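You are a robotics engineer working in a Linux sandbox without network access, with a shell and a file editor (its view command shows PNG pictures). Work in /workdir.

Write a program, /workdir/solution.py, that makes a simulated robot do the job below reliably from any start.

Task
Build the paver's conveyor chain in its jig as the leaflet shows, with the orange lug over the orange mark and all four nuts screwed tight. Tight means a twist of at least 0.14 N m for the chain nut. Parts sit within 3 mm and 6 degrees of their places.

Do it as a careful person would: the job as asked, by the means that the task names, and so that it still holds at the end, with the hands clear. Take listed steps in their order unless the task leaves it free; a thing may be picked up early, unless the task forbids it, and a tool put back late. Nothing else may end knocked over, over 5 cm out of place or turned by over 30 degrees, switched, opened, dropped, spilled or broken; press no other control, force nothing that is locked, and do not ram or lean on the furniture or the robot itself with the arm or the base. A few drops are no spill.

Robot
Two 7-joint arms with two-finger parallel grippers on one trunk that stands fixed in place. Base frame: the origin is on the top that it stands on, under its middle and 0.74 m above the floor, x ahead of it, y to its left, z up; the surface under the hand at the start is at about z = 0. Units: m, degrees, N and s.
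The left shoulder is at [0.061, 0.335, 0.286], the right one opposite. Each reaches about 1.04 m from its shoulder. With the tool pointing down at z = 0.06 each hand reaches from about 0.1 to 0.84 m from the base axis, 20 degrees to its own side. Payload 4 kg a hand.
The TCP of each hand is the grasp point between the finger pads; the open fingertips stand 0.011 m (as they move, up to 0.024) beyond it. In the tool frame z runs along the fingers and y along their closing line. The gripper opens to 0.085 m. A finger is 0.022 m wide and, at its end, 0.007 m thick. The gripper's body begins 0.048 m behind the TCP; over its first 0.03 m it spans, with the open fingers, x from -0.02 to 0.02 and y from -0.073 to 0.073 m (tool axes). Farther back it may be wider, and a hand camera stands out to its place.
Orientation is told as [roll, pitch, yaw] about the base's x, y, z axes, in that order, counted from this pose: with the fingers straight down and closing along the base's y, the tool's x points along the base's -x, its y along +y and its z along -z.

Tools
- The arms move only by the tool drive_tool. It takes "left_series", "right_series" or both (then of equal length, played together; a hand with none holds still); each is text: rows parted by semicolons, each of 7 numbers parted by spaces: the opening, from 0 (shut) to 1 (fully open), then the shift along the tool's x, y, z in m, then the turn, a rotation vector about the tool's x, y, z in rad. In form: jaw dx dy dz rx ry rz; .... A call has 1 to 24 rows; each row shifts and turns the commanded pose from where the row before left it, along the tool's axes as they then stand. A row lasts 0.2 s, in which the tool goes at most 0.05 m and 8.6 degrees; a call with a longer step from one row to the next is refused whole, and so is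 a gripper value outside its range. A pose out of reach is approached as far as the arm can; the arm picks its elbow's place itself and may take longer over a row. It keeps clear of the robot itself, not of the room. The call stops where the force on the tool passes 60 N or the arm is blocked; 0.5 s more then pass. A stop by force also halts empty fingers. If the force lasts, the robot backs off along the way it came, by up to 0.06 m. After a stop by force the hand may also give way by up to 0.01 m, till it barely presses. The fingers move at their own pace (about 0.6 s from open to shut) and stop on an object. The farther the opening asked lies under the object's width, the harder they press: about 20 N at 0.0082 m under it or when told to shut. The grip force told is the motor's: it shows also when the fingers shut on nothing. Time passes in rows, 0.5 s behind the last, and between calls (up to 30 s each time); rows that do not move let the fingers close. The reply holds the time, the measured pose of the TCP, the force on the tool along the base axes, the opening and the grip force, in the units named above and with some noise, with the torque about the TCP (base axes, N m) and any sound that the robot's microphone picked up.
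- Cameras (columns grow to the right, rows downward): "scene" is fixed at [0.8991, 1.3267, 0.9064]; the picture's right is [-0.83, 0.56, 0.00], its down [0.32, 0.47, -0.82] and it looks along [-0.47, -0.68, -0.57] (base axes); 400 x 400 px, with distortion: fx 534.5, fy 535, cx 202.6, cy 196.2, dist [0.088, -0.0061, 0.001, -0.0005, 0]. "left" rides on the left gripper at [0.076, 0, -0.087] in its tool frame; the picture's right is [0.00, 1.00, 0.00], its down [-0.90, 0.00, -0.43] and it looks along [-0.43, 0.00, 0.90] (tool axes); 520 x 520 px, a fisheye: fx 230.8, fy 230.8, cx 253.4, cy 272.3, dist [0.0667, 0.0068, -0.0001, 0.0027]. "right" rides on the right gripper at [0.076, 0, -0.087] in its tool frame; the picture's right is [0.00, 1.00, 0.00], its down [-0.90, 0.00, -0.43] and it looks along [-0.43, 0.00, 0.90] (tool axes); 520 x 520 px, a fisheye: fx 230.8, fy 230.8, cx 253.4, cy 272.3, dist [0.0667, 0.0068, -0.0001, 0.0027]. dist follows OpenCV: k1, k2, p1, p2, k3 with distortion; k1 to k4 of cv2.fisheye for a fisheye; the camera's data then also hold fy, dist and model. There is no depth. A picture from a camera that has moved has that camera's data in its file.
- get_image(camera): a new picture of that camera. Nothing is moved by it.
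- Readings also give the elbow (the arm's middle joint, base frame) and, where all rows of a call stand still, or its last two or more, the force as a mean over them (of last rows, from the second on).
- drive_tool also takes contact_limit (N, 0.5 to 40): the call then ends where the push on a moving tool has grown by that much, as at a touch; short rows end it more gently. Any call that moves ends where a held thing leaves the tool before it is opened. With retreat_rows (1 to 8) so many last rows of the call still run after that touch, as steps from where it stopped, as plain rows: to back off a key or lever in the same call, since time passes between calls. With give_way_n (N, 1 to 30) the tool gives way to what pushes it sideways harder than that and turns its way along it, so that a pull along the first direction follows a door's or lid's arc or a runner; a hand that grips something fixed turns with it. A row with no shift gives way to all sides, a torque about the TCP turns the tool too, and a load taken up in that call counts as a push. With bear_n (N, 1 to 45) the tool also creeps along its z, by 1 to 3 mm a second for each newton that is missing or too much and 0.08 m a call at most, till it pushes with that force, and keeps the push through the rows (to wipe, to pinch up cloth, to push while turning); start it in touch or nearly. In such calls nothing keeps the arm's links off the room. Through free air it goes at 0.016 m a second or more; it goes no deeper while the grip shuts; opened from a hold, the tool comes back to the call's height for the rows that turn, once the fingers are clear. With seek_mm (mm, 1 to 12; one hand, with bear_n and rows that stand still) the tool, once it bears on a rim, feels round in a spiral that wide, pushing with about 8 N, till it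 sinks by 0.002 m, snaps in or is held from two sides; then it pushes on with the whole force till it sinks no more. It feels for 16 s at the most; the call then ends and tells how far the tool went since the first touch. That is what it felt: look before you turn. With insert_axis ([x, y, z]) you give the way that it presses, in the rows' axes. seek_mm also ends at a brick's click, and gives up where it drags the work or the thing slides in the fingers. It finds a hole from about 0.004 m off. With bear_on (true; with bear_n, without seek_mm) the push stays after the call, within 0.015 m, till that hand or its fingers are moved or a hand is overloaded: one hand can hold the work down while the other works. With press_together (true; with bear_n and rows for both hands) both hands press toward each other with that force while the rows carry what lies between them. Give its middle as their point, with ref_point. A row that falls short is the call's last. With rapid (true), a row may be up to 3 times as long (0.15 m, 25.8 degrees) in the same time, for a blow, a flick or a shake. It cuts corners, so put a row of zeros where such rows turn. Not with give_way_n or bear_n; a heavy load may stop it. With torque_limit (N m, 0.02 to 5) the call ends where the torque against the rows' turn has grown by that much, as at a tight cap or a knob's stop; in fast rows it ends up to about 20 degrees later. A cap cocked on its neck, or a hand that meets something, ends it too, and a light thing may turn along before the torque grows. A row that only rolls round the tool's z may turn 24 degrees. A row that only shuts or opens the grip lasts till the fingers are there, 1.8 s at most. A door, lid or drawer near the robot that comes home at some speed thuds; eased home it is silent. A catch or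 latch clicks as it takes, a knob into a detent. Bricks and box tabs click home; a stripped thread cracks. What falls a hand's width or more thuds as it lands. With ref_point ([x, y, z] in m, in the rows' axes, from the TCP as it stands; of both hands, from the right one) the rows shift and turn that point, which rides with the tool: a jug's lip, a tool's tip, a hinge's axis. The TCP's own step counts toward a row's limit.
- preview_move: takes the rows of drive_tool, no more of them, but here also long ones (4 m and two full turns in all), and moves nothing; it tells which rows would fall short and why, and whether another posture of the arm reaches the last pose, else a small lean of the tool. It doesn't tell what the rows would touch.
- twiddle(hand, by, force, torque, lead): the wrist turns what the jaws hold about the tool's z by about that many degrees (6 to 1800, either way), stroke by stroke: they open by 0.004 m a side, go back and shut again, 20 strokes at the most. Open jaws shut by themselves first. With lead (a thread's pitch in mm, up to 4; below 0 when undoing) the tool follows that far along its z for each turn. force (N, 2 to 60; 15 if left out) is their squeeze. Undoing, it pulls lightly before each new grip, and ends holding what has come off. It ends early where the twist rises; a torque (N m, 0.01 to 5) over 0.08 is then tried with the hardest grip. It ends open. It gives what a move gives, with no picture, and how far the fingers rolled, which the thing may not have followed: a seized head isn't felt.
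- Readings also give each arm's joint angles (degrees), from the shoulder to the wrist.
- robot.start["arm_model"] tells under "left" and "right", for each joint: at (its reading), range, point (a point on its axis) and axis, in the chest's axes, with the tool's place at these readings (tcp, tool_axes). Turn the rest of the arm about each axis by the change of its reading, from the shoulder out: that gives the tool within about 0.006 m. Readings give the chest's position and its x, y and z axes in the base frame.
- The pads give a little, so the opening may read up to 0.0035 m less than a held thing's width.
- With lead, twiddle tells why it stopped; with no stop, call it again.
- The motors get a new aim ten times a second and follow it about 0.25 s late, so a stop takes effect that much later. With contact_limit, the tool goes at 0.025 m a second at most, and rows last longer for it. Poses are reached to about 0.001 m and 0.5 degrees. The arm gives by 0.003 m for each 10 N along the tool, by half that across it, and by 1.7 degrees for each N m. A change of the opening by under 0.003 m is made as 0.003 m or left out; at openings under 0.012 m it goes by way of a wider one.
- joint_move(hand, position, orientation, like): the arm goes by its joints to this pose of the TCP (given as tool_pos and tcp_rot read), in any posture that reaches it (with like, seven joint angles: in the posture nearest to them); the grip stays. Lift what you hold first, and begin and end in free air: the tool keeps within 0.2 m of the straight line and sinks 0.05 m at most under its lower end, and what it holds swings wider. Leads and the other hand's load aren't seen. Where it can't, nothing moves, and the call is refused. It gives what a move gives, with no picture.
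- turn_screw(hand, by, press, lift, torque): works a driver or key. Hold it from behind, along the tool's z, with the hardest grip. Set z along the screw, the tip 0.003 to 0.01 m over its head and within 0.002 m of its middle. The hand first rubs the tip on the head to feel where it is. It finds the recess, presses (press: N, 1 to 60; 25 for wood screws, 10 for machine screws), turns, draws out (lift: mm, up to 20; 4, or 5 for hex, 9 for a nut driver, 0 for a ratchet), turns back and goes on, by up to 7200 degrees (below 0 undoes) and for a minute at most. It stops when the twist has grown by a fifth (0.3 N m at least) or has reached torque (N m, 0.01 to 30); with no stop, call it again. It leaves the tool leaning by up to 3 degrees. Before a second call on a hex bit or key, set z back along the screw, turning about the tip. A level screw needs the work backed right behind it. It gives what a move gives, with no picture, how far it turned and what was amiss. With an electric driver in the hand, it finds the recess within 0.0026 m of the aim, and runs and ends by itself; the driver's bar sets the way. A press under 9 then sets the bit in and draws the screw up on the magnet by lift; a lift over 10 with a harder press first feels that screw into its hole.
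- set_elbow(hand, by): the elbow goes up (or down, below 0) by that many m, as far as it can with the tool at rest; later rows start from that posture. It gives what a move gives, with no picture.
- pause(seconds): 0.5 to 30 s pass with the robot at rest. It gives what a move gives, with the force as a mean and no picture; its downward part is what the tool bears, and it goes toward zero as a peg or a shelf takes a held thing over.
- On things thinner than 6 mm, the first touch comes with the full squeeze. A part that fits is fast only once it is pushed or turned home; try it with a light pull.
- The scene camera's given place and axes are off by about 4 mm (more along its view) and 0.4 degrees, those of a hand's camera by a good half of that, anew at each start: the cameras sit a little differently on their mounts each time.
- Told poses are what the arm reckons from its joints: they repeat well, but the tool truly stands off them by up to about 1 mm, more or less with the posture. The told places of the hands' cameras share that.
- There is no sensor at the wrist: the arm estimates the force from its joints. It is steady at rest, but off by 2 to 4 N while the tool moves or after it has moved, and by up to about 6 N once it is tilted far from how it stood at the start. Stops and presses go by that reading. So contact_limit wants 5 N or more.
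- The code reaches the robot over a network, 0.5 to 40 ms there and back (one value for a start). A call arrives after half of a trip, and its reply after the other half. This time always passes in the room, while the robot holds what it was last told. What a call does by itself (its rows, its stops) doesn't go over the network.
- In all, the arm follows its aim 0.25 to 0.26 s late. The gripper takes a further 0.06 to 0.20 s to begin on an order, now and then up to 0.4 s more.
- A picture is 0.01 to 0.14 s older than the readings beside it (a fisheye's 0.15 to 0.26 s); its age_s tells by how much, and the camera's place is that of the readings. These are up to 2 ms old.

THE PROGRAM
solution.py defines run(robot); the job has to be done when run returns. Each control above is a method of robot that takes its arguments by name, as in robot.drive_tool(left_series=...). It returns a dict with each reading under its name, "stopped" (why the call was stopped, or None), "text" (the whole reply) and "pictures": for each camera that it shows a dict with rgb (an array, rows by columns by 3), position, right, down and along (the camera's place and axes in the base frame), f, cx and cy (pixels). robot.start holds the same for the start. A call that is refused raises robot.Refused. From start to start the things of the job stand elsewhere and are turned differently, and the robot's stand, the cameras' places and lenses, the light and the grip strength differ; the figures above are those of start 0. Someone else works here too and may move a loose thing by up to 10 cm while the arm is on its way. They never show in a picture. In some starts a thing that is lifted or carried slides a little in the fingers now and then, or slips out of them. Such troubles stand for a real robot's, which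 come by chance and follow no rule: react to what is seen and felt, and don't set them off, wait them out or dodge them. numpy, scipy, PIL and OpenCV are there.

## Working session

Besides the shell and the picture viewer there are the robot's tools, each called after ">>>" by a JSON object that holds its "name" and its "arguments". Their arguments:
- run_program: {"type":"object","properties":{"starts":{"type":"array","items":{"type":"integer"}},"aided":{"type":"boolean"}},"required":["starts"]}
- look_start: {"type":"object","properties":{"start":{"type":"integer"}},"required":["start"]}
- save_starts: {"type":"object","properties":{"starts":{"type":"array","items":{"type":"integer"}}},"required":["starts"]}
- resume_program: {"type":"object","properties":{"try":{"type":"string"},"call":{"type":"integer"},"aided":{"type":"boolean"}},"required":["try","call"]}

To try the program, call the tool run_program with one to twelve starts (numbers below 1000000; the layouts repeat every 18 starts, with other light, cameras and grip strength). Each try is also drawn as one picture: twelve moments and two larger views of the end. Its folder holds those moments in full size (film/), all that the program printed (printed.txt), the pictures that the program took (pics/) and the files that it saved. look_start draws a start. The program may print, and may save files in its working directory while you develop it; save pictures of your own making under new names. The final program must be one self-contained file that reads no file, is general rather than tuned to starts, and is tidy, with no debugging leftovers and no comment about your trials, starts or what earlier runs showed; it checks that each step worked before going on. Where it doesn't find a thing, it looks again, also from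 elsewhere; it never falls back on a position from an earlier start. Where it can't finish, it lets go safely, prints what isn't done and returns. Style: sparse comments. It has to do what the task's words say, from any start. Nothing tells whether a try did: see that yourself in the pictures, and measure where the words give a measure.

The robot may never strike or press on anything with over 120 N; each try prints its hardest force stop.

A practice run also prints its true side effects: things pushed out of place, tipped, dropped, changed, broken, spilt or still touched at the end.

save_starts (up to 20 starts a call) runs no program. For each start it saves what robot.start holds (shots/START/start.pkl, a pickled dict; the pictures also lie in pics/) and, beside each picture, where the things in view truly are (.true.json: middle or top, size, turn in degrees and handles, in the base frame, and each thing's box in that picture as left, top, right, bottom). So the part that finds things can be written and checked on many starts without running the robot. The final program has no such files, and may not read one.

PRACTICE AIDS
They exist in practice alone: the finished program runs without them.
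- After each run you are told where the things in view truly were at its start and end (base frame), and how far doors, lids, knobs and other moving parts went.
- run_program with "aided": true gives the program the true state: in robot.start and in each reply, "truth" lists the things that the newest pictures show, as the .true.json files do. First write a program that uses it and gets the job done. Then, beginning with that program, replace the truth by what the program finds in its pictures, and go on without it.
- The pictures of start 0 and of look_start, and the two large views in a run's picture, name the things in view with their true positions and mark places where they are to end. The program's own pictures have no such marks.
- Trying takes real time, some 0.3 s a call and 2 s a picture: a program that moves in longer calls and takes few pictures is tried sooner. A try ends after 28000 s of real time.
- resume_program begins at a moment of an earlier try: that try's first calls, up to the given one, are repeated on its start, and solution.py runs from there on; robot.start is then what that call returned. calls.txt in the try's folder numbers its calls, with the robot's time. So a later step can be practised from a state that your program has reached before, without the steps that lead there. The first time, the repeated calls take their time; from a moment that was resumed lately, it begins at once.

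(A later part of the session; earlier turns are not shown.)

```bash
cd /workdir && cat src/20_vision.py src/25_find.py
```

```text
# ---------------------------------------------------------------- seeing

class View:
    """One picture with its camera; a hand camera also knows where its own fingers are."""

    def __init__(self, picture, tool=None, opening=None, mount_error=np.zeros(6)):
        axes = np.array([picture["right"], picture["down"], picture["along"]], float).T
        self.told = Pose(picture["position"], turn(turn_vector(axes)))
        self.camera = self.told.nudged(mount_error)
        self.focal = np.array([picture["f"], picture.get("fy", picture["f"])], float)
        self.centre = np.array([picture["cx"], picture["cy"]], float)
        self.dist, self.fisheye = picture["dist"], picture.get("model") == "fisheye"
        self.tool = tool
        rgb = np.asarray(picture["rgb"], np.float32)
        self.size = np.array(rgb.shape[1::-1])
        self.frame, self.fingers = self.masks(rgb, opening)
        self.open = self.frame & (1 - cv2.dilate(self.fingers, np.ones((5, 5), np.uint8)))
        self.rgb = rgb / np.median(rgb[self.open > 0].mean(-1))
        red, green, blue = np.moveaxis(self.rgb, -1, 0)
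        self.tones = np.dstack([(red + green + blue) / 3, 0.8 * (red - blue), green - (red + blue) / 2])

    def masks(self, rgb, opening):
        frame, fingers = np.ones(rgb.shape[:2], np.uint8), np.zeros(rgb.shape[:2], np.uint8)
        if self.fisheye:
            lit = np.argwhere(cv2.blur(rgb.max(-1), (5, 5)) > 14)[:, ::-1]
            frame[:] = 0
            cv2.fillConvexPoly(frame, cv2.convexHull(lit.astype(np.int32)), 1)
        frame = cv2.erode(frame, np.ones((13, 13), np.uint8), borderValue=0)
        if self.tool is not None:
            for box in gripper_boxes(opening):
                grid = np.array(list(itertools.product(*[np.linspace(*span, 4) for span in box])))
                hull = cv2.convexHull(self.project(self.tool(grid)).astype(np.int32))
                cv2.fillConvexPoly(fingers, hull, 1)
        return frame, fingers

    def project(self, points):
        x, y, z = np.moveaxis(self.camera.local(points), -1, 0)
        k = self.dist
        if self.fisheye:
            radius = np.hypot(x, y) + 1e-12
            angle = np.minimum(np.arctan2(radius, z), 1.6)
            s = angle ** 2
            scale = angle * (1 + s * (k[0] + s * (k[1] + s * (k[2] + s * k[3])))) / radius
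        else:
            z = np.maximum(z, 1e-3)
            s = np.minimum((x ** 2 + y ** 2) / z ** 2, 1.0)
            scale = (1 + s * (k[0] + s * k[1])) / z
        return self.centre + self.focal * np.stack([x * scale, y * scale], -1)

    @staticmethod
    def pick(image, pixels, method=cv2.INTER_LINEAR):
        pixels = np.asarray(pixels, np.float32)
        flat = pixels if pixels.ndim == 3 else pixels[:, None]
        values = cv2.remap(image, flat[..., 0], flat[..., 1], method)
        return values if pixels.ndim == 3 else values[:, 0]

    def shows(self, points):
        pixels = self.project(points)
        shown = self.pick(self.frame, pixels, cv2.INTER_NEAREST) > 0
        if self.tool is not None:
            behind = self.tool.local(points)[..., 0] < 0.02
            shown &= ~(behind & (self.pick(self.fingers, pixels, cv2.INTER_NEAREST) > 0))
        return shown

    def quality(self, points):
        """Greater for points that are seen from near by and from above."""
        sight = self.camera.p - points
        return sight[..., 2] ** 2 / norm(sight) ** 5

    def colours(self, points):
        return self.pick(self.rgb, self.project(points))


def gripper_boxes(opening):
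    """Boxes in the tool frame that cover the gripper as its camera sees it."""
    tip, half = fingertip(opening), opening / 2
    finger = [((-0.012, 0.012), (half - 0.001, half + 0.009), (tip - 0.04, tip + 0.0015)),
              ((-0.012, 0.012), (half, half + 0.016), (tip - 0.04, tip - 0.015)),
              ((-0.018, 0.021), (half - 0.001, half + 0.034), (tip - 0.06, tip - 0.036)),
              ((-0.018, 0.021), (0.7 * half, 0.075), (-0.07, tip - 0.055)),
              ((-0.018, 0.024), (0.0, 0.08), (-0.11, -0.05))]
    return finger + [(x, (-y[1], -y[0]), z) for x, y, z in finger]


def arc(centre, radius, first, last, spacing):
    count = max(int(round(radius * (last - first) / spacing)), 0)
    angles = first + (np.arange(count) + 0.5) * (last - first) / max(count, 1)
    outward = np.column_stack([np.cos(angles), np.sin(angles)])
    return centre + radius * outward, outward


def rims(solid, spacing):
    """Points and outward normals round a solid's outline and its bores."""
    if len(solid.corners) == 1:
        pieces = [arc(solid.corners[0], solid.radius, 0, 2 * np.pi, spacing)]
    else:
        facing = np.arctan2(-solid.sides[:, 0], solid.sides[:, 1])
        pieces = []
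        for corner, side, before, angle in zip(solid.corners, solid.sides, np.roll(facing, 1), facing):
            pieces.append(arc(corner, solid.radius, before, before + (angle - before) % (2 * np.pi), spacing))
            count = max(int(norm(side) / spacing), 1)
            outward = np.tile([np.cos(angle), np.sin(angle)], (count, 1))
            along = (np.arange(count)[:, None] + 0.5) / count
            pieces.append((corner + along * side + solid.radius * outward, outward))
    for x, y, r in solid.bores:
        points, outward = arc((x, y), r, 0, 2 * np.pi, spacing)
        pieces.append((points, -outward))
    return [np.vstack(column) for column in zip(*pieces)]


def contours(solid, eye, spacing):
    """A solid's edges and flanks from an eye: points, directions, points just outside."""
    def lifted(flat, z):
        return np.column_stack([flat, np.broadcast_to(z, len(flat))])

    flat, outward = rims(solid, spacing)
    along = lifted(outward[:, ::-1] * (-1, 1), 0)
    if solid.z0 == solid.z1:
        return [(lifted(flat, solid.z0), along, lifted(flat, solid.z0 + 0.001))]
    bevel = solid.chamfer / 2
    pieces = [(lifted(flat - bevel * outward, z), along, lifted(flat + 3e-4 * outward, z + inward))
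              for z, inward in ((solid.z1 - bevel, -3e-4), (solid.z0, 3e-4))]
    if len(solid.corners) == 1:
        sight = eye[:2] - solid.corners[0]
        if norm(sight) > 2 * solid.radius:
            spread = np.arccos(solid.radius / norm(sight))
            heights = np.arange(solid.z0 + 0.003, solid.z1 - 0.002, 1.5 * spacing)
            for angle in np.arctan2(sight[1], sight[0]) + np.array([-spread, spread]):
                outward = np.tile([np.cos(angle), np.sin(angle)], (len(heights), 1))
                flat = solid.corners[0] + solid.radius * outward
                pieces.append((lifted(flat, heights), np.tile(UP, (len(heights), 1)),
                               lifted(flat + 3e-4 * outward, heights)))
    return pieces


def unhidden(points, eye, bodies):
    sight = (eye - points) / norm(eye - points)[:, None]
    steps = np.concatenate([[0, 0.001, 0.002, 0.004], np.arange(0.007, 0.13, 0.004)])
    rays = points[:, None] + steps[:, None] * sight[:, None]
    low, high = rays.min((0, 1)), rays.max((0, 1))
    clear = np.ones(len(points), bool)
    for body in bodies:
        if norm(body.pose.p - np.clip(body.pose.p, low, high)) > body.extent:
            continue
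        samples = body.pose.local(rays)
        for solid in body.solids:
            near = ((samples > solid.low) & (samples < solid.high)).all(-1)
            if near.any():
                clear[np.nonzero(near)[0][solid.distance(samples[near]) < -1e-4]] = False
    return clear


def visible_edges(view, body, others=(), spacing=0.002, near=None):
    """The body's edge points that the view can show, and their directions, in the body's frame."""
    eye = body.pose.local(view.camera.p)
    pieces = [piece for solid in body.solids for piece in contours(solid, eye, spacing)]
    points, along, outside = (np.vstack(column) for column in zip(*pieces))
    seen = view.shows(body.pose(points))
    if near is not None:
        seen &= norm(body.pose(points)[:, :2] - near[:2]) < 0.14
    if seen.any():
        seen[seen] = unhidden(body.pose(outside[seen]), view.camera.p, [body, *others])
    return points[seen], along[seen]


def edge_strength(view, pixels, normals, offsets):
    """Contrast across the normals at each offset (px) along them."""
    def tones(shift):
        return view.pick(view.tones, pixels[:, None] + (offsets + shift)[:, None] * normals[:, None])
    before, after = tones(-0.8), tones(0.8)
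    return norm(after - before) / (0.5 + (before[..., 0] + after[..., 0]) / 4)


def across(view, points, along):
    pixels = view.project(points)
    tangent = view.project(points + 1e-4 * along) - pixels
    return pixels, tangent[..., ::-1] * (-1, 1) / (norm(tangent)[..., None] + 1e-9)


def match_edges(view, points, along, window):
    """For each edge point: the offset (px) of a picture edge, its weight, and px per m of shift."""
    pixels, normals = across(view, points, along)
    offsets = np.arange(-window - 0.5, window + 0.6, 0.5)
    strength = edge_strength(view, pixels, normals, offsets)
    left, middle, right = strength[:, :-2], strength[:, 1:-1], strength[:, 2:]
    merit = np.sqrt(middle) * np.exp(-0.5 * (offsets[1:-1] / window) ** 2)
    merit = merit * ((middle >= left) & (middle > right))
    best = np.arange(len(points)), merit.argmax(1)
    bend = np.minimum(left[best] - 2 * middle[best] + right[best], -1e-6)
    offset = offsets[best[1] + 1] + np.clip(0.25 * (left[best] - right[best]) / bend, -0.25, 0.25)
    weight = np.clip((middle[best] - 0.04) / 0.12, 0, 1) * (merit[best] > 0)
    slopes = [((view.project(points + 1e-4 * axis) - pixels) * normals).sum(-1) for axis in np.eye(3)]
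    return offset, weight, np.column_stack(slopes) / 1e-4


def leverage(pose, points, slopes):
    """How each edge offset changes with a nudge of the pose that carries the points."""
    slopes = slopes @ pose.R
    return np.hstack([slopes, np.cross(pose.local(points), slopes)])


def robust_step(jacobian, offsets, weights, scale, spread, so_far):
    """Least squares that discounts outliers and keeps so_far + step within about the spread."""
    step, prior = np.zeros(len(spread)), 1 / np.asarray(spread, float) ** 2
    for softness in (3, 1.5, 1, 1):
        w = weights / (1 + ((offsets - jacobian @ step) / (softness * scale)) ** 2) ** 2
        step = np.linalg.solve(jacobian.T @ (w[:, None] * jacobian) + np.diag(prior),
                               jacobian.T @ (w * offsets) - prior * so_far)
    return step


def fit(views, body, freedom, others=(), riders=(), axes=np.eye(3), windows=(4, 2.5, 1.5, 1.5), near=None):
    """Moves a body onto the picture edges; returns its pose and the share of its edges found.

    freedom holds the spread allowed for shifts along and turns about the axes. The others
    only hide edges; the riders move with the body. With near, only edges round that point count.
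    """
    pose, so_far = body.pose, np.zeros(6)
    spread = np.maximum(freedom, 1e-7)
    for index, window in enumerate(windows):
        if index == 0 or (index == len(windows) - 2 and not riders):
            group = [Body(body.solids, pose), *riders]
            edges = []
            for view, member in itertools.product(views, group):
                hiding = [other for other in (*group, *others) if other is not member]
                points, along = visible_edges(view, member, hiding, near=near)
                if len(points) > 8:
                    edges.append((view, pose.local(member.pose(points)), along @ member.pose.R.T @ pose.R))
            if not edges:
                return pose, 0.0
        found = [(pose(points), *match_edges(view, pose(points), along @ pose.R.T, window))
                 for view, points, along in edges]
        points, offsets, weights, slopes = (np.concatenate(column) for column in zip(*found))
        jacobian = leverage(Pose(pose.p, axes), points, slopes)
        step = robust_step(jacobian, offsets, weights, 0.5 * window, spread, so_far)
        pose, so_far = Pose(pose.p + axes @ step[:3], turn(axes @ step[3:]) @ pose.R), so_far + step
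    return pose, float(np.mean(weights * (np.abs(offsets - jacobian @ step) < 1.0)))


def calibrate(views, body):
    """Finds the camera's mounting error and the body's place on the bench from several views."""
    pose, mount, moved = body.pose, np.zeros(6), np.zeros(6)
    spread = [0.01] * 3 + [0.02] * 3 + [0.05, 0.05, 1e-7, 1e-7, 1e-7, 0.1]
    for window in (10, 8, 5, 3, 2, 1.5, 1.5):
        found = []
        for view in views:
            points, along = visible_edges(view, Body(body.solids, pose), spacing=0.004)
            offsets, weights, slopes = match_edges(view, pose(points), along @ pose.R.T, window)
            jacobian = [-leverage(view.camera, pose(points), slopes), leverage(pose, pose(points), slopes)]
            found.append((np.hstack(jacobian), offsets, weights))
        jacobian, offsets, weights = (np.concatenate(column) for column in zip(*found))
        step = robust_step(jacobian, offsets, weights, 0.5 * window, spread, np.append(mount, moved))
        mount, moved, pose = mount + step[:6], moved + step[6:], pose.nudged(step[6:])
        for view in views:
            view.camera = view.told.nudged(mount)
    return mount, pose, float(np.mean(weights * (np.abs(offsets) < 1.0)))


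# ---------------------------------------------------------------- finding things

class Chart:
    """A grid over the bench on which pictures are laid flat; rows run along y, columns along x."""

    def __init__(self, low, high, cell):
        self.low, self.cell = np.array(low[:2], float), cell
        self.blocks = np.ceil((np.array(high[:2]) - self.low) / cell / 8).astype(int)

    def place(self, column, row):
        return self.low + self.cell * np.stack([column, row], -1)

    def enlarged(self, coarse):
        return cv2.resize(coarse.astype(np.float32), None, fx=8, fy=8)

    def lay(self, view, image, z):
        """The image as it falls on the plane at height z, and how well each place is seen."""
        flat = self.place(*np.meshgrid(*[np.arange(count) * 8 + 3.5 for count in self.blocks]))
        points = np.dstack([flat, np.full(flat.shape[:2], z)])
        pixels = self.enlarged(view.project(points))
        quality = self.enlarged(view.quality(points)) * View.pick(view.open, pixels, cv2.INTER_NEAREST)
        return View.pick(image, pixels), quality

    def blend(self, views, z, measure):
        total, weight = 0, 1e-6
        for view in views:
            values, quality = measure(view, z)
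            total, weight = total + values * quality[..., None], weight + quality[..., None]
        return total / weight

    def tint(self, views, z, test):
        """The share of the views in which each place passes a colour test."""
        def passes(view, z):
            rgb, quality = self.lay(view, view.rgb, z)
            return test(rgb)[..., None], np.sign(quality)
        return self.blend(views, z, passes)[..., 0].astype(np.float32)

    def grain(self, views, z):
        """Edge directions as (cos, sin) of twice their angle, shorter where the edge is faint."""
        def directions(view, z):
            tones, quality = self.lay(view, view.tones, z)
            gx, gy = (cv2.Sobel(tones, -1, dx, 1 - dx, scale=1.25e-4 / self.cell) for dx in (1, 0))
            xx, yy, xy = (gx * gx).sum(-1), (gy * gy).sum(-1), (gx * gy).sum(-1)
            power = xx + yy + (0.025 + 0.015 * tones[..., 0]) ** 2
            return np.dstack([xx - yy, 2 * xy]) / power[..., None], quality
        return self.blend(views, z, directions)

    def outline_score(self, grain, points, normals):
        half = int(np.abs(points).max() / self.cell) + 3
        kernel = np.zeros((2 * half + 1, 2 * half + 1, 2), np.float32)
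        columns, rows = np.round(points / self.cell).astype(int).T + half
        nx, ny = normals.T
        np.add.at(kernel, (rows, columns), np.column_stack([nx * nx - ny * ny, 2 * nx * ny]) / len(points))
        return sum(cv2.filter2D(grain[..., k], -1, kernel[..., k], borderType=cv2.BORDER_CONSTANT)
                   for k in (0, 1))


def blue(rgb):
    return (rgb[..., 2] > 1.45 * rgb[..., 0]) & (rgb[..., 2] > 0.25)


def orange(rgb):
    return (rgb[..., 0] > 1.45 * rgb[..., 1]) & (rgb[..., 0] > 1.8 * rgb[..., 2]) & (rgb[..., 0] > 0.6)


def brass(rgb):
    return (rgb[..., 2] < 0.8 * rgb[..., 0]) & ~orange(rgb)


def grey(rgb):
    return rgb[..., 2] > 0.75 * rgb[..., 0]


def white(rgb):
    return (rgb.min(-1) > 1.15) & (rgb.max(-1) < 1.3 * rgb.min(-1))


def find_by_colour(views, zones, least):
    """The level pose in which zones (solid, colour test, weight) best match the pictures, or None."""
    chart = Chart((-0.2, -0.8), (1.0, 0.8), 0.004)
    tints = {test: chart.tint(views, solid.z1, test) for solid, test, _ in zones}
    offsets = np.dstack([*np.meshgrid(*[np.arange(-64, 65) * chart.cell] * 2), np.zeros((129, 129))])
    found = None
    for yaw in range(0, 360, 3):
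        kernels = dict.fromkeys(tints, 0)
        for solid, test, weight in zones:
            inside = solid.distance(level(0, 0, -solid.z1, yaw).local(offsets)) <= 0
            kernels[test] = kernels[test] + weight * inside / inside.sum()
        score = sum(cv2.filter2D(tints[test], -1, kernels[test], borderType=cv2.BORDER_CONSTANT)
                    for test in tints)
        _, top, _, (column, row) = cv2.minMaxLoc(score)
        if top > least:
            least, found = top, level(*chart.place(column, row), 0, yaw)
    return found


def find_jig(views):
    return find_by_colour(views, [(JIG[0], blue, 2.5), (block(-0.235, 0.235, -0.075, 0.075, 0, BASE_TOP), blue, -2.5),
                                  (block(0.028, 0.1, 0.027, 0.05, 0, BASE_TOP), orange, 0.3)], 0.35)


def find_leaflet(views):
    """The middle of the leaflet's foot, with y pointing to its front, or None."""
    return find_by_colour(views, [(block(-0.21, 0.21, -0.03, 0, 0, 0), white, 2),
                                  (block(-0.24, 0.24, -0.03, 0.03, 0, 0), white, -2.3),
                                  (block(-0.21, 0.21, -0.12, 0, 0, 0), white, 0.5)], 0.4)


class Part(Body):
    def __init__(self, kind, pose, score=0.0):
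        super().__init__(SHAPES[kind], pose)
        self.kind, self.score = kind, score

    def balls(self):
        """Points round the part's edges, in its own frame."""
        return np.array([(x, y, z, 0.0) for solid in self.solids for x, y in rims(solid, 0.012)[0]
                         for z in (solid.z0, solid.z1)])

    def footprint(self):
        """Balls through the part's middle that reach down to the bench."""
        along = (0,) if self.kind in ("roller", "nut") else (-0.04, -0.02, 0, 0.02, 0.04)
        spots = self.pose([(x, 0, 0) for x in along])[:, :2]
        return np.array([(x, y, z, 0.014 if self.kind == "roller" else 0.009) for x, y in spots for z in (0.003, 0.016)])


@functools.cache
def features(kind):
    """A shape's edges from straight above, in groups of height, points and normals."""
    groups = {}
    for solid in SHAPES[kind]:
        flat, outward = rims(solid, 0.001)
        beside = np.column_stack([flat + 3e-4 * outward, np.full(len(flat), solid.z1 - 3e-4)])
        seen = unhidden(beside, 10 * UP, [Body(SHAPES[kind])])
        in_bore = Solid(solid.corners, solid.radius, -1, 1).distance(beside) < 0
        for bore in (False, True):
            rows = np.hstack([flat - solid.chamfer / 2 * outward, outward])[seen & (in_bore == bore)]
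            if len(rows) and not (bore and kind == "bushed link" and solid.z0 == 0):
                groups.setdefault((solid.z1, bore), []).append(rows)
    return [(z, *np.hsplit(np.vstack(rows), 2)) for (z, _), rows in groups.items()]


LIKENESS = {"lug bar": 0.45, "bushed link": 0.3, "pin link": 0.28, "inner bar": 0.45, "outer bar": 0.28,
            "roller": 0.36, "nut": 0.42}


class Search:
    """Looks for parts that stand level in a piece of the bench."""

    def __init__(self, views, low, high):
        self.views, self.chart = views, Chart(low, high, 0.00125)
        self.grain = functools.cache(lambda z: cv2.GaussianBlur(self.chart.grain(views, z), (3, 3), 0.6))
        self.seeds = functools.cache(self.seeds)

    def seeds(self, kind, z):
        """Places where the outline of this kind may stand at height z."""
        top, points, normals = features(kind)[0]
        best, best_yaw = -1, 0
        for yaw in range(0, SYMMETRY[kind], 20 if kind == "nut" else 6):
            R = about("z", yaw)[:2, :2]
            score = self.chart.outline_score(self.grain(round(z + top, 4)), points @ R.T, normals @ R.T)
            best_yaw, best = np.where(score > best, yaw, best_yaw), np.maximum(score, best)
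        peaks = np.argwhere((best > 0.25) & (best == cv2.dilate(best, np.ones((11, 11)))))
        return [level(*self.chart.place(column, row), z, best_yaw[row, column])
                for row, column in sorted(peaks, key=lambda at: -best[tuple(at)])[:40]]

    def likeness(self, kind, pose):
        scores = []
        for top, points, normals in features(kind):
            cells = (points @ pose.R[:2, :2].T + pose.p[:2] - self.chart.low) / self.chart.cell
            nx, ny = pose.R[:2, :2] @ normals.T
            cos, sin = View.pick(self.grain(round(pose.p[2] + top, 4)), cells).T
            scores.append(np.mean(cos * (nx * nx - ny * ny) + sin * 2 * nx * ny))
        return 0.5 * (np.mean(scores) + np.min(scores))

    def candidates(self, kind, z):
        found = []
        for seed in self.seeds(kind if kind in ("roller", "nut") else "outer bar", z):
            poses = [seed, seed @ level(0, 0, 0, 180)]
            for size in (1, 0.5):
                steps = size * np.diag([0.0015, 0.0015, 0, 0, 0, 0.04])[[0, 1, 5]]
                for step in steps:
                    pose = max(poses, key=lambda pose: self.likeness(kind, pose))
                    poses = [pose, pose.nudged(step), pose.nudged(-step)]
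            found.append(max((Part(kind, pose, self.likeness(kind, pose)) for pose in poses),
                             key=lambda part: part.score))
        return found

    def parts(self, wanted, known):
        """Up to so many parts of each wanted kind that do not overlap the known bodies."""
        found = []
        for kind in LIKENESS:
            heights = (RACK_TOP, 0) if "bar" in kind else (0,)
            options = [part for z in heights if wanted.get(kind) for part in self.candidates(kind, z)]
            for part in sorted(options, key=lambda part: -part.score):
                enough = sum(other.kind == kind for other in found) >= wanted[kind]
                if enough or part.score < LIKENESS[kind]:
                    break
                if clearance(part.footprint(), known + found) > -0.002 and coloured(self.views, part):
                    found.append(part)
        return found


def coloured(views, part):
    """Whether the part's top shows its kind's colour in the nearest views."""
    solid = part.solids[0]
    flat = [(x, y) for x in (-0.012, 0, 0.012) for y in (-0.012, 0, 0.012)]
    if part.kind in ("roller", "nut"):
        flat = arc((0, 0), solid.bores[0][2] + 0.002, 0, 2 * np.pi, 0.004)[0]
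    points = part.pose([(x, y, solid.z1) for x, y in flat])
    views = [view for view in views if view.shows(points).mean() > 0.5]
    views = sorted(views, key=lambda view: -view.quality(part.pose.p))[:3]
    test = {"lug bar": orange, "nut": brass}.get(part.kind, grey)
    return any(test(view.colours(points[view.shows(points)]).mean(0)) for view in views)
```

```bash
cd /workdir && cat src/30_arm.py src/40_plan.py
```

```text
# ---------------------------------------------------------------- the robot

FULL_OPENING = 0.085
WRIST_TO_TCP = 0.3095
UPPER_ARM, FOREARM = 0.4208, 0.3144
HAND_BALLS = [
    (0, 0, -0.088, 0.038), (0, 0, -0.13, 0.04), (0, 0, -0.18, 0.04), (0, 0, -0.24, 0.042),
    (0, 0, -0.31, 0.05), (0.082, 0, -0.102, 0.022), (0.05, 0, -0.125, 0.018),
    (0.065, 0.02, -0.17, 0.028), (0.065, -0.02, -0.17, 0.028), (-0.055, 0, -0.115, 0.026)]
TRUNK = [
    rod((0, 0, 0), (0, 0, 0.09), 0.045), Body([block(-0.12, 0.08, -0.026, 0.026, 0.08, 0.11)]),
    rod((0, 0, 0.1), (-0.09, 0, 0.8), 0.022), rod((-0.11, 0, 0.83), (0.0, 0, 0.83), 0.055),
    rod((0.06, 0.33, 0), (0.06, 0.33, 0.33), 0.05), rod((0.06, -0.33, 0), (0.06, -0.33, 0.33), 0.05)]


def fingertip(opening):
    """How far the fingertips stand beyond the TCP."""
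    return np.sqrt(0.057 ** 2 - (opening / 2 - 0.005) ** 2) - 0.0325


def hand_balls(opening):
    tip, half = fingertip(opening), opening / 2
    finger = [(x, half + 0.0035, tip - 0.0035, 0.0035) for x in (-0.008, 0, 0.008)]
    finger += [(x, half + 0.005, tip - depth, 0.005) for x in (-0.006, 0.006) for depth in (0.012, 0.022)]
    finger += [(0, half + 0.01, tip - 0.036, 0.011), (0, half + 0.016, tip - 0.058, 0.017),
               (0, 0.04 + 0.16 * opening, -0.075, 0.02)]
    return np.array(finger + [(x, -y, z, r) for x, y, z, r in finger] + HAND_BALLS)


class Linkage:
    """The kinematics of one arm."""

    def __init__(self, start, name):
        model = start["arm_model"][name]
        chest = Pose(start["chest position"], np.array(start["chest axes"]).T)
        self.rest, self.limits = np.radians(model["at"]), np.radians(model["range"])
        self.points = chest(model["point"])
        self.axes = np.array(model["axis"]) @ chest.R.T
        self.axes /= norm(self.axes)[:, None]
        self.tool = chest @ Pose(model["tcp"], turn(turn_vector(np.array(model["tool_axes"]).T)))
        self.shoulder = np.append(self.points[0, :2], self.points[1, 2])
        self.sense = np.sign(self.axes[0, 2])

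    def forward(self, q):
        R, shift, points, axes = np.eye(3), np.zeros(3), [], []
        for point, axis, angle in zip(self.points, self.axes, q - self.rest):
            points.append(R @ point + shift)
            axes.append(R @ axis)
            R = R @ turn(axis * angle)
            shift = points[-1] - R @ point
        return Pose(shift, R) @ self.tool, np.array(points), np.array(axes)

    def follow(self, q, goal):
        """The joints near q that give the goal pose, or None."""
        for _ in range(12):
            tool, points, axes = self.forward(q)
            error = np.append(goal.p - tool.p, 0.3 * cv2.Rodrigues(goal.R @ tool.R.T)[0])
            if norm(error) < 1e-3:
                spare = np.minimum(q - self.limits[:, 0], self.limits[:, 1] - q)
                return q if (spare > np.radians([3, 3, 3, 1, 3, 3, 4])).all() else None
            jacobian = np.hstack([np.cross(axes, tool.p - points), 0.3 * axes]).T
            step = jacobian.T @ np.linalg.solve(jacobian @ jacobian.T + 1e-4 * np.eye(6), error)
            q = q + step * min(1.0, 0.4 / norm(step))
        return None

    def polar(self, pose, q=None):
        """Wrist distance and heading, TCP height, and the tool's yaw and lean from that heading."""
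        wrist = pose.p - WRIST_TO_TCP * pose.R[:, 2] - self.shoulder
        heading = np.degrees(np.arctan2(wrist[1], wrist[0]))
        R = about("z", -heading) @ pose.R
        lean = swing(-UP, R[:, 2])
        yaw = Pose(R=turn(-lean) @ R @ TOOL_DOWN).yaw % 360
        if q is not None:
            by_joint = 180 + self.sense * np.degrees(q[6])
            yaw = by_joint + wrap(yaw - by_joint)
        return np.array([norm(wrist[:2]), heading, pose.p[2], yaw, lean[0], lean[1]])

    def from_polar(self, polar):
        distance, heading, z, yaw, *lean = polar
        facing = about("z", heading)
        R = facing @ turn(lean + [0]) @ pointing_down(yaw)
        p = self.shoulder + distance * facing[:, 0] + WRIST_TO_TCP * R[:, 2]
        return Pose((p[0], p[1], z), R)

    def upright(self, pose):
        """The elbow-up joints for a pose, or None."""
        distance, heading, z, yaw, _, lean = self.polar(pose)
        height = z - WRIST_TO_TCP * pose.R[2, 2] - self.shoulder[2]
        span = np.hypot(distance, height)
        if not 0.24 < span < 0.725:
            return None
        elbow = np.arccos((span ** 2 - UPPER_ARM ** 2 - FOREARM ** 2) / (2 * UPPER_ARM * FOREARM))
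        lift = np.arctan2(distance, height) - np.arcsin(FOREARM * np.sin(elbow) / span)
        q = [self.sense * np.radians(heading), lift, 0, elbow, 0, np.pi - lift - elbow + lean,
             self.sense * np.radians(yaw - 180)]
        return self.follow(np.array(q), pose)

    def balls(self, q):
        points = self.forward(q)[1]
        upper = np.column_stack([np.linspace(points[1], points[3], 8)[3:], np.full(5, 0.052)])
        fore = np.column_stack([np.linspace(points[3], points[5], 7)[1:], np.full(6, 0.045)])
        return np.vstack([upper, fore])


def subdivide(pose_at, start):
    """Poses along pose_at(0..1) that lie no more than a row apart."""
    count = 1
    while True:
        poses = [start] + [pose_at(k / count) for k in range(1, count + 1)]
        worst = max(max(norm(b.p - a.p) / 0.047, norm(turn_vector(a.R.T @ b.R)) / 0.143)
                    for a, b in zip(poses, poses[1:]))
        if worst <= 1:
            return poses[1:]
        count = max(count + 1, int(count * worst))


def straight(start, goal):
    spin = turn_vector(start.R.T @ goal.R)
    return subdivide(lambda t: Pose(start.p + t * (goal.p - start.p), start.R @ turn(t * spin)), start)


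class Hand:
    def __init__(self, robot, name):
        self.robot, self.name = robot, name
        self.linkage = Linkage(robot.start, name)
        self.opening = FULL_OPENING
        self.mount_error = np.zeros(6)
        self.load = np.zeros((0, 4))
        self.read(robot.start, lost=True)

    def read(self, reply, lost=False):
        """Takes the readings; the commanded pose is estimated afresh when it is lost."""
        def value(key):
            return np.array(reply[f"{self.name}_{key}"], float)
        R = Rotation.from_euler("xyz", value("tcp_rot"), degrees=True).as_matrix() @ TOOL_DOWN
        self.pose = Pose(value("tool_pos"), R)
        self.q = np.radians(value("joint angles"))
        self.width, self.force = float(value("grip_width")), value("wrist_force")
        self.reply = reply
        if lost:
            self.aim, self.agreed = self.pose, 1

    def rows(self, poses):
        rows = []
        for a, b in zip([self.aim] + poses, poses):
            step = [self.opening / FULL_OPENING, *a.local(b.p), *turn_vector(a.R.T @ b.R)]
            rows.append(" ".join(f"{value:.6f}" for value in step))
        return {f"{self.name}_series": "; ".join(rows)}

    def drive(self, poses, **options):
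        """Runs through the poses; returns why it was stopped, if it was."""
        for first in range(0, len(poses), 24):
            batch = poses[first:first + 24]
            reply = self.robot.drive_tool(**self.rows(batch), **options)
            self.read(reply)
            miss = self.pose.p - batch[-1].p
            twist = turn_vector(batch[-1].R.T @ self.pose.R)
            if reply["stopped"] or norm(miss) > 0.004 or norm(twist) > 0.03:
                self.read(reply, lost=True)
                return reply["stopped"] or "fell short"
            self.agreed = min(self.agreed + 1, 12)
            self.aim = Pose(batch[-1].p + miss / self.agreed, batch[-1].R @ turn(twist / self.agreed))
        return None

    def move(self, goal, **options):
        return self.drive(straight(self.aim, goal), **options)

    def lower(self, goal, rims=(), limit=12):
        """Goes over the goal and down to it by feel, slowly at the end and at the rims' heights above it."""
        top = max(self.aim.p[2] - goal.p[2], 0)
        poses = straight(self.aim, goal.shifted(top * UP))
        if len(poses) > 1 or norm(poses[0].p - self.aim.p) > 0.01:
            why, poses = self.drive(poses), []
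            if why:
                return why
        while top > 0:
            ahead = max([rim for rim in rims if rim - 0.004 < top] + [0])
            top = max(top - np.clip(top - ahead - 0.003, 0.0017, 0.04), 0)
            poses.append(goal.shifted(top * UP))
        return self.drive(poses, contact_limit=limit)

    def rise(self, z):
        """Goes straight up until the TCP is at least that high."""
        if z > self.aim.p[2]:
            return self.drive(straight(self.aim, Pose((*self.aim.p[:2], z), self.aim.R)))
        return None

    def jaws(self, opening):
        self.opening = min(opening, FULL_OPENING)
        self.read(self.robot.drive_tool(**self.rows([self.aim])))

    def reaches(self, poses):
        every = -(-len(poses) // 24)
        reply = self.robot.preview_move(**self.rows(poses[::-every][::-1]))
        return "fall short" not in reply["text"]

    def shape(self, pose, opening=None):
        balls = hand_balls(self.opening if opening is None else opening)
        return carried(pose, np.vstack([balls, self.load]))

    def bodies(self):
        tool, points, _ = self.linkage.forward(self.q)
        return [rod(points[1], points[3], 0.055), rod(points[3], points[5], 0.05),
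                rod(points[5] - 0.05 * tool.R[:, 2], tool((0, 0, 0.02)), 0.075)]

    def routes(self, goal, floor):
        """Ways round the shoulder to the goal, the more direct ones first."""
        a, b = self.linkage.polar(self.aim, self.q), self.linkage.polar(goal)
        for extra, tuck in itertools.product((0, 0.05, 0.12, 0.2), (False, True)):
            keys = [a, a.copy(), b.copy(), b]
            for key in keys[1:3]:
                key[2] = max(key[2], floor + extra)
            if tuck:
                keys[2:2] = [np.array([0.3, k[1], k[2], 180, 0, 0]) for k in keys[1:3]]
            route = [self.aim]
            for one, two in zip(keys, keys[1:]):
                if norm(two - one) > 1e-6:
                    route += subdivide(
                        lambda t: self.linkage.from_polar(one + t * (two - one)), route[-1])
            yield route[1:] or [goal]

    def sweep_gap(self, poses, bodies):
        """The least gap to the bodies on the way through the poses; below 0 if out of reach."""
        q, balls = self.q, []
        for pose in poses:
            q = self.linkage.follow(q, pose)
            if q is None:
                return -1.0
            balls += [self.linkage.balls(q), self.shape(pose)]
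        return clearance(np.vstack(balls), bodies)

    def travel(self, goal, bodies, floor):
        """Goes to the goal clear of the bodies, crossing at the floor height or above."""
        need = min(0.012, clearance(self.shape(self.aim), bodies) - 0.002,
                   clearance(self.shape(goal), bodies) - 0.002)
        for route in self.routes(goal, floor):
            if self.sweep_gap(route, bodies) > max(need, -0.02) and self.reaches(route):
                why = self.drive(route)
                if why:
                    raise Trouble(f"the {self.name} arm was stopped on its way: {why}")
                return True
        return False


# ---------------------------------------------------------------- planning grasps

class Grip(NamedTuple):
    """Where on a part the pads close, in the part's frame; yaw 0 closes along its y."""
    point: tuple
    yaw: float
    width: float
    low: float
    high: float
    firm: bool = True

    @property
    def opening(self):
        return min(self.width + 0.014, FULL_OPENING)

    def tool(self, pitch):
        """The tool's pose in the part's frame, with the fingertips no lower than low."""
        R = pointing_down(self.yaw, pitch)
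        pad = np.array([(x, 0, fingertip(self.width) - depth) for x in np.linspace(-0.011, 0.011, 12)
                        for depth in np.arange(0, 0.035, 0.001)]) @ R.T
        z = self.low - pad[:, 2].min()
        return Pose((*(self.point - pad[pad[:, 2] + z < self.high, :2].mean(0)), z), R)


BY_EDGES = Grip((0, 0), 0, 0.036, 0.0015, PLATE)
GRIPS = {
    "pin link": [Grip((0, 0), 90, 0.076, 0.028, 0.064),
                 *[Grip(HOLES[0], yaw, 0.012, 0.03, 0.064, False) for yaw in (90, 270)]],
    "bushed link": [BY_EDGES, *[Grip(HOLES[0], yaw, 0.02, 0.012, 0.038, False) for yaw in (90, 270)]],
    "roller": [Grip((0, 0), 0, 0.032, 0.005, 0.025)],
    "inner bar": [BY_EDGES],
    "outer bar": [BY_EDGES],
    "lug bar": [*[Grip((0, 0.011), yaw, 0.058, 0.0015, PLATE) for yaw in (0, 180)],
                *[Grip((x, 0), yaw, 0.036, 0.0015, PLATE, False) for x in (-0.036, 0.036) for yaw in (0, 180)]],
    "nut": [Grip((0, 0), 0, 0.019, 0.002, 0.011)],
}
PITCHES = (0, 10, -10, 20, -20, 30, -30)
CLEAR_HEIGHT = 0.09


class Plan(NamedTuple):
    cost: float
    hand: Hand
    part: Part
    grip: Grip
    pitch: float
    source: Pose
    target: Pose
    staging: bool


def alike(kind, pose, any_yaw=False):
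    """The poses in which a part would look the same."""
    step = 15 if any_yaw or kind == "roller" else SYMMETRY[kind]
    return [pose @ level(0, 0, 0, yaw) for yaw in range(0, 360, step)]


def station_cost(hand, pose, tool, grip, bodies):
    """How awkward it is to take or leave a part in this pose from above; None if impossible."""
    low = pose @ tool
    high = low.shifted(max(CLEAR_HEIGHT - pose.p[2], 0.03) * UP)
    distance, _, _, yaw, *_ = hand.linkage.polar(low)
    joints = [hand.linkage.upright(end) for end in (low, high)] if 14 < yaw < 346 else [None]
    if any(q is None for q in joints):
        return None
    heights = 0.003 + np.array([0, 0.01, 0.025, 0.05, 0.08])
    balls = [carried(low.shifted(z * UP), hand_balls(grip.opening)) for z in heights]
    found = gaps(np.vstack(balls + [hand.linkage.balls(q) for q in joints]), bodies)
    if found.min() < 0.0025:
        return None
    strain = max(0.265 - distance, distance - 0.69, 0) * 30 + max(abs(yaw - 180) - 140, 0) / 50
    return strain + (np.maximum(1 - found / 0.015, 0) ** 2).sum(), yaw


def plans(hands, part, targets, at_source, at_target, staging=False):
    """The best way to bring the part to one of the targets for each hand, grip and pitch."""
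    for pitch in PITCHES if staging or part.kind != "nut" else (0,):
        for hand, grip in itertools.product(hands, GRIPS[part.kind]):
            if not (grip.firm or staging):
                continue
            tool = grip.tool(pitch)
            picks = [(station_cost(hand, pose, tool, grip, at_source), pose)
                     for pose in alike(part.kind, part.pose)]
            picks = [pick for pick in picks if pick[0]]
            places = [(station_cost(hand, pose, tool, grip, at_target + [Part(part.kind, pose)]), pose)
                      for pose in targets if picks]
            options = [Plan(a[0] + b[0] + abs(a[1] - b[1]) / 600 + abs(pitch) / 40 + (not grip.firm),
                            hand, part, grip, pitch, source, target, staging)
                       for a, source in picks for b, target in places if b]
            yield pitch, min(options, key=lambda plan: plan.cost, default=None)


def best_plan(offers, cost=lambda plan: plan.cost):
    best = None
    for pitch, plan in offers:
        if best and cost(best) < abs(pitch) / 40:
            break
        if plan and (not best or cost(plan) < cost(best)):
            best = plan
    return best
```

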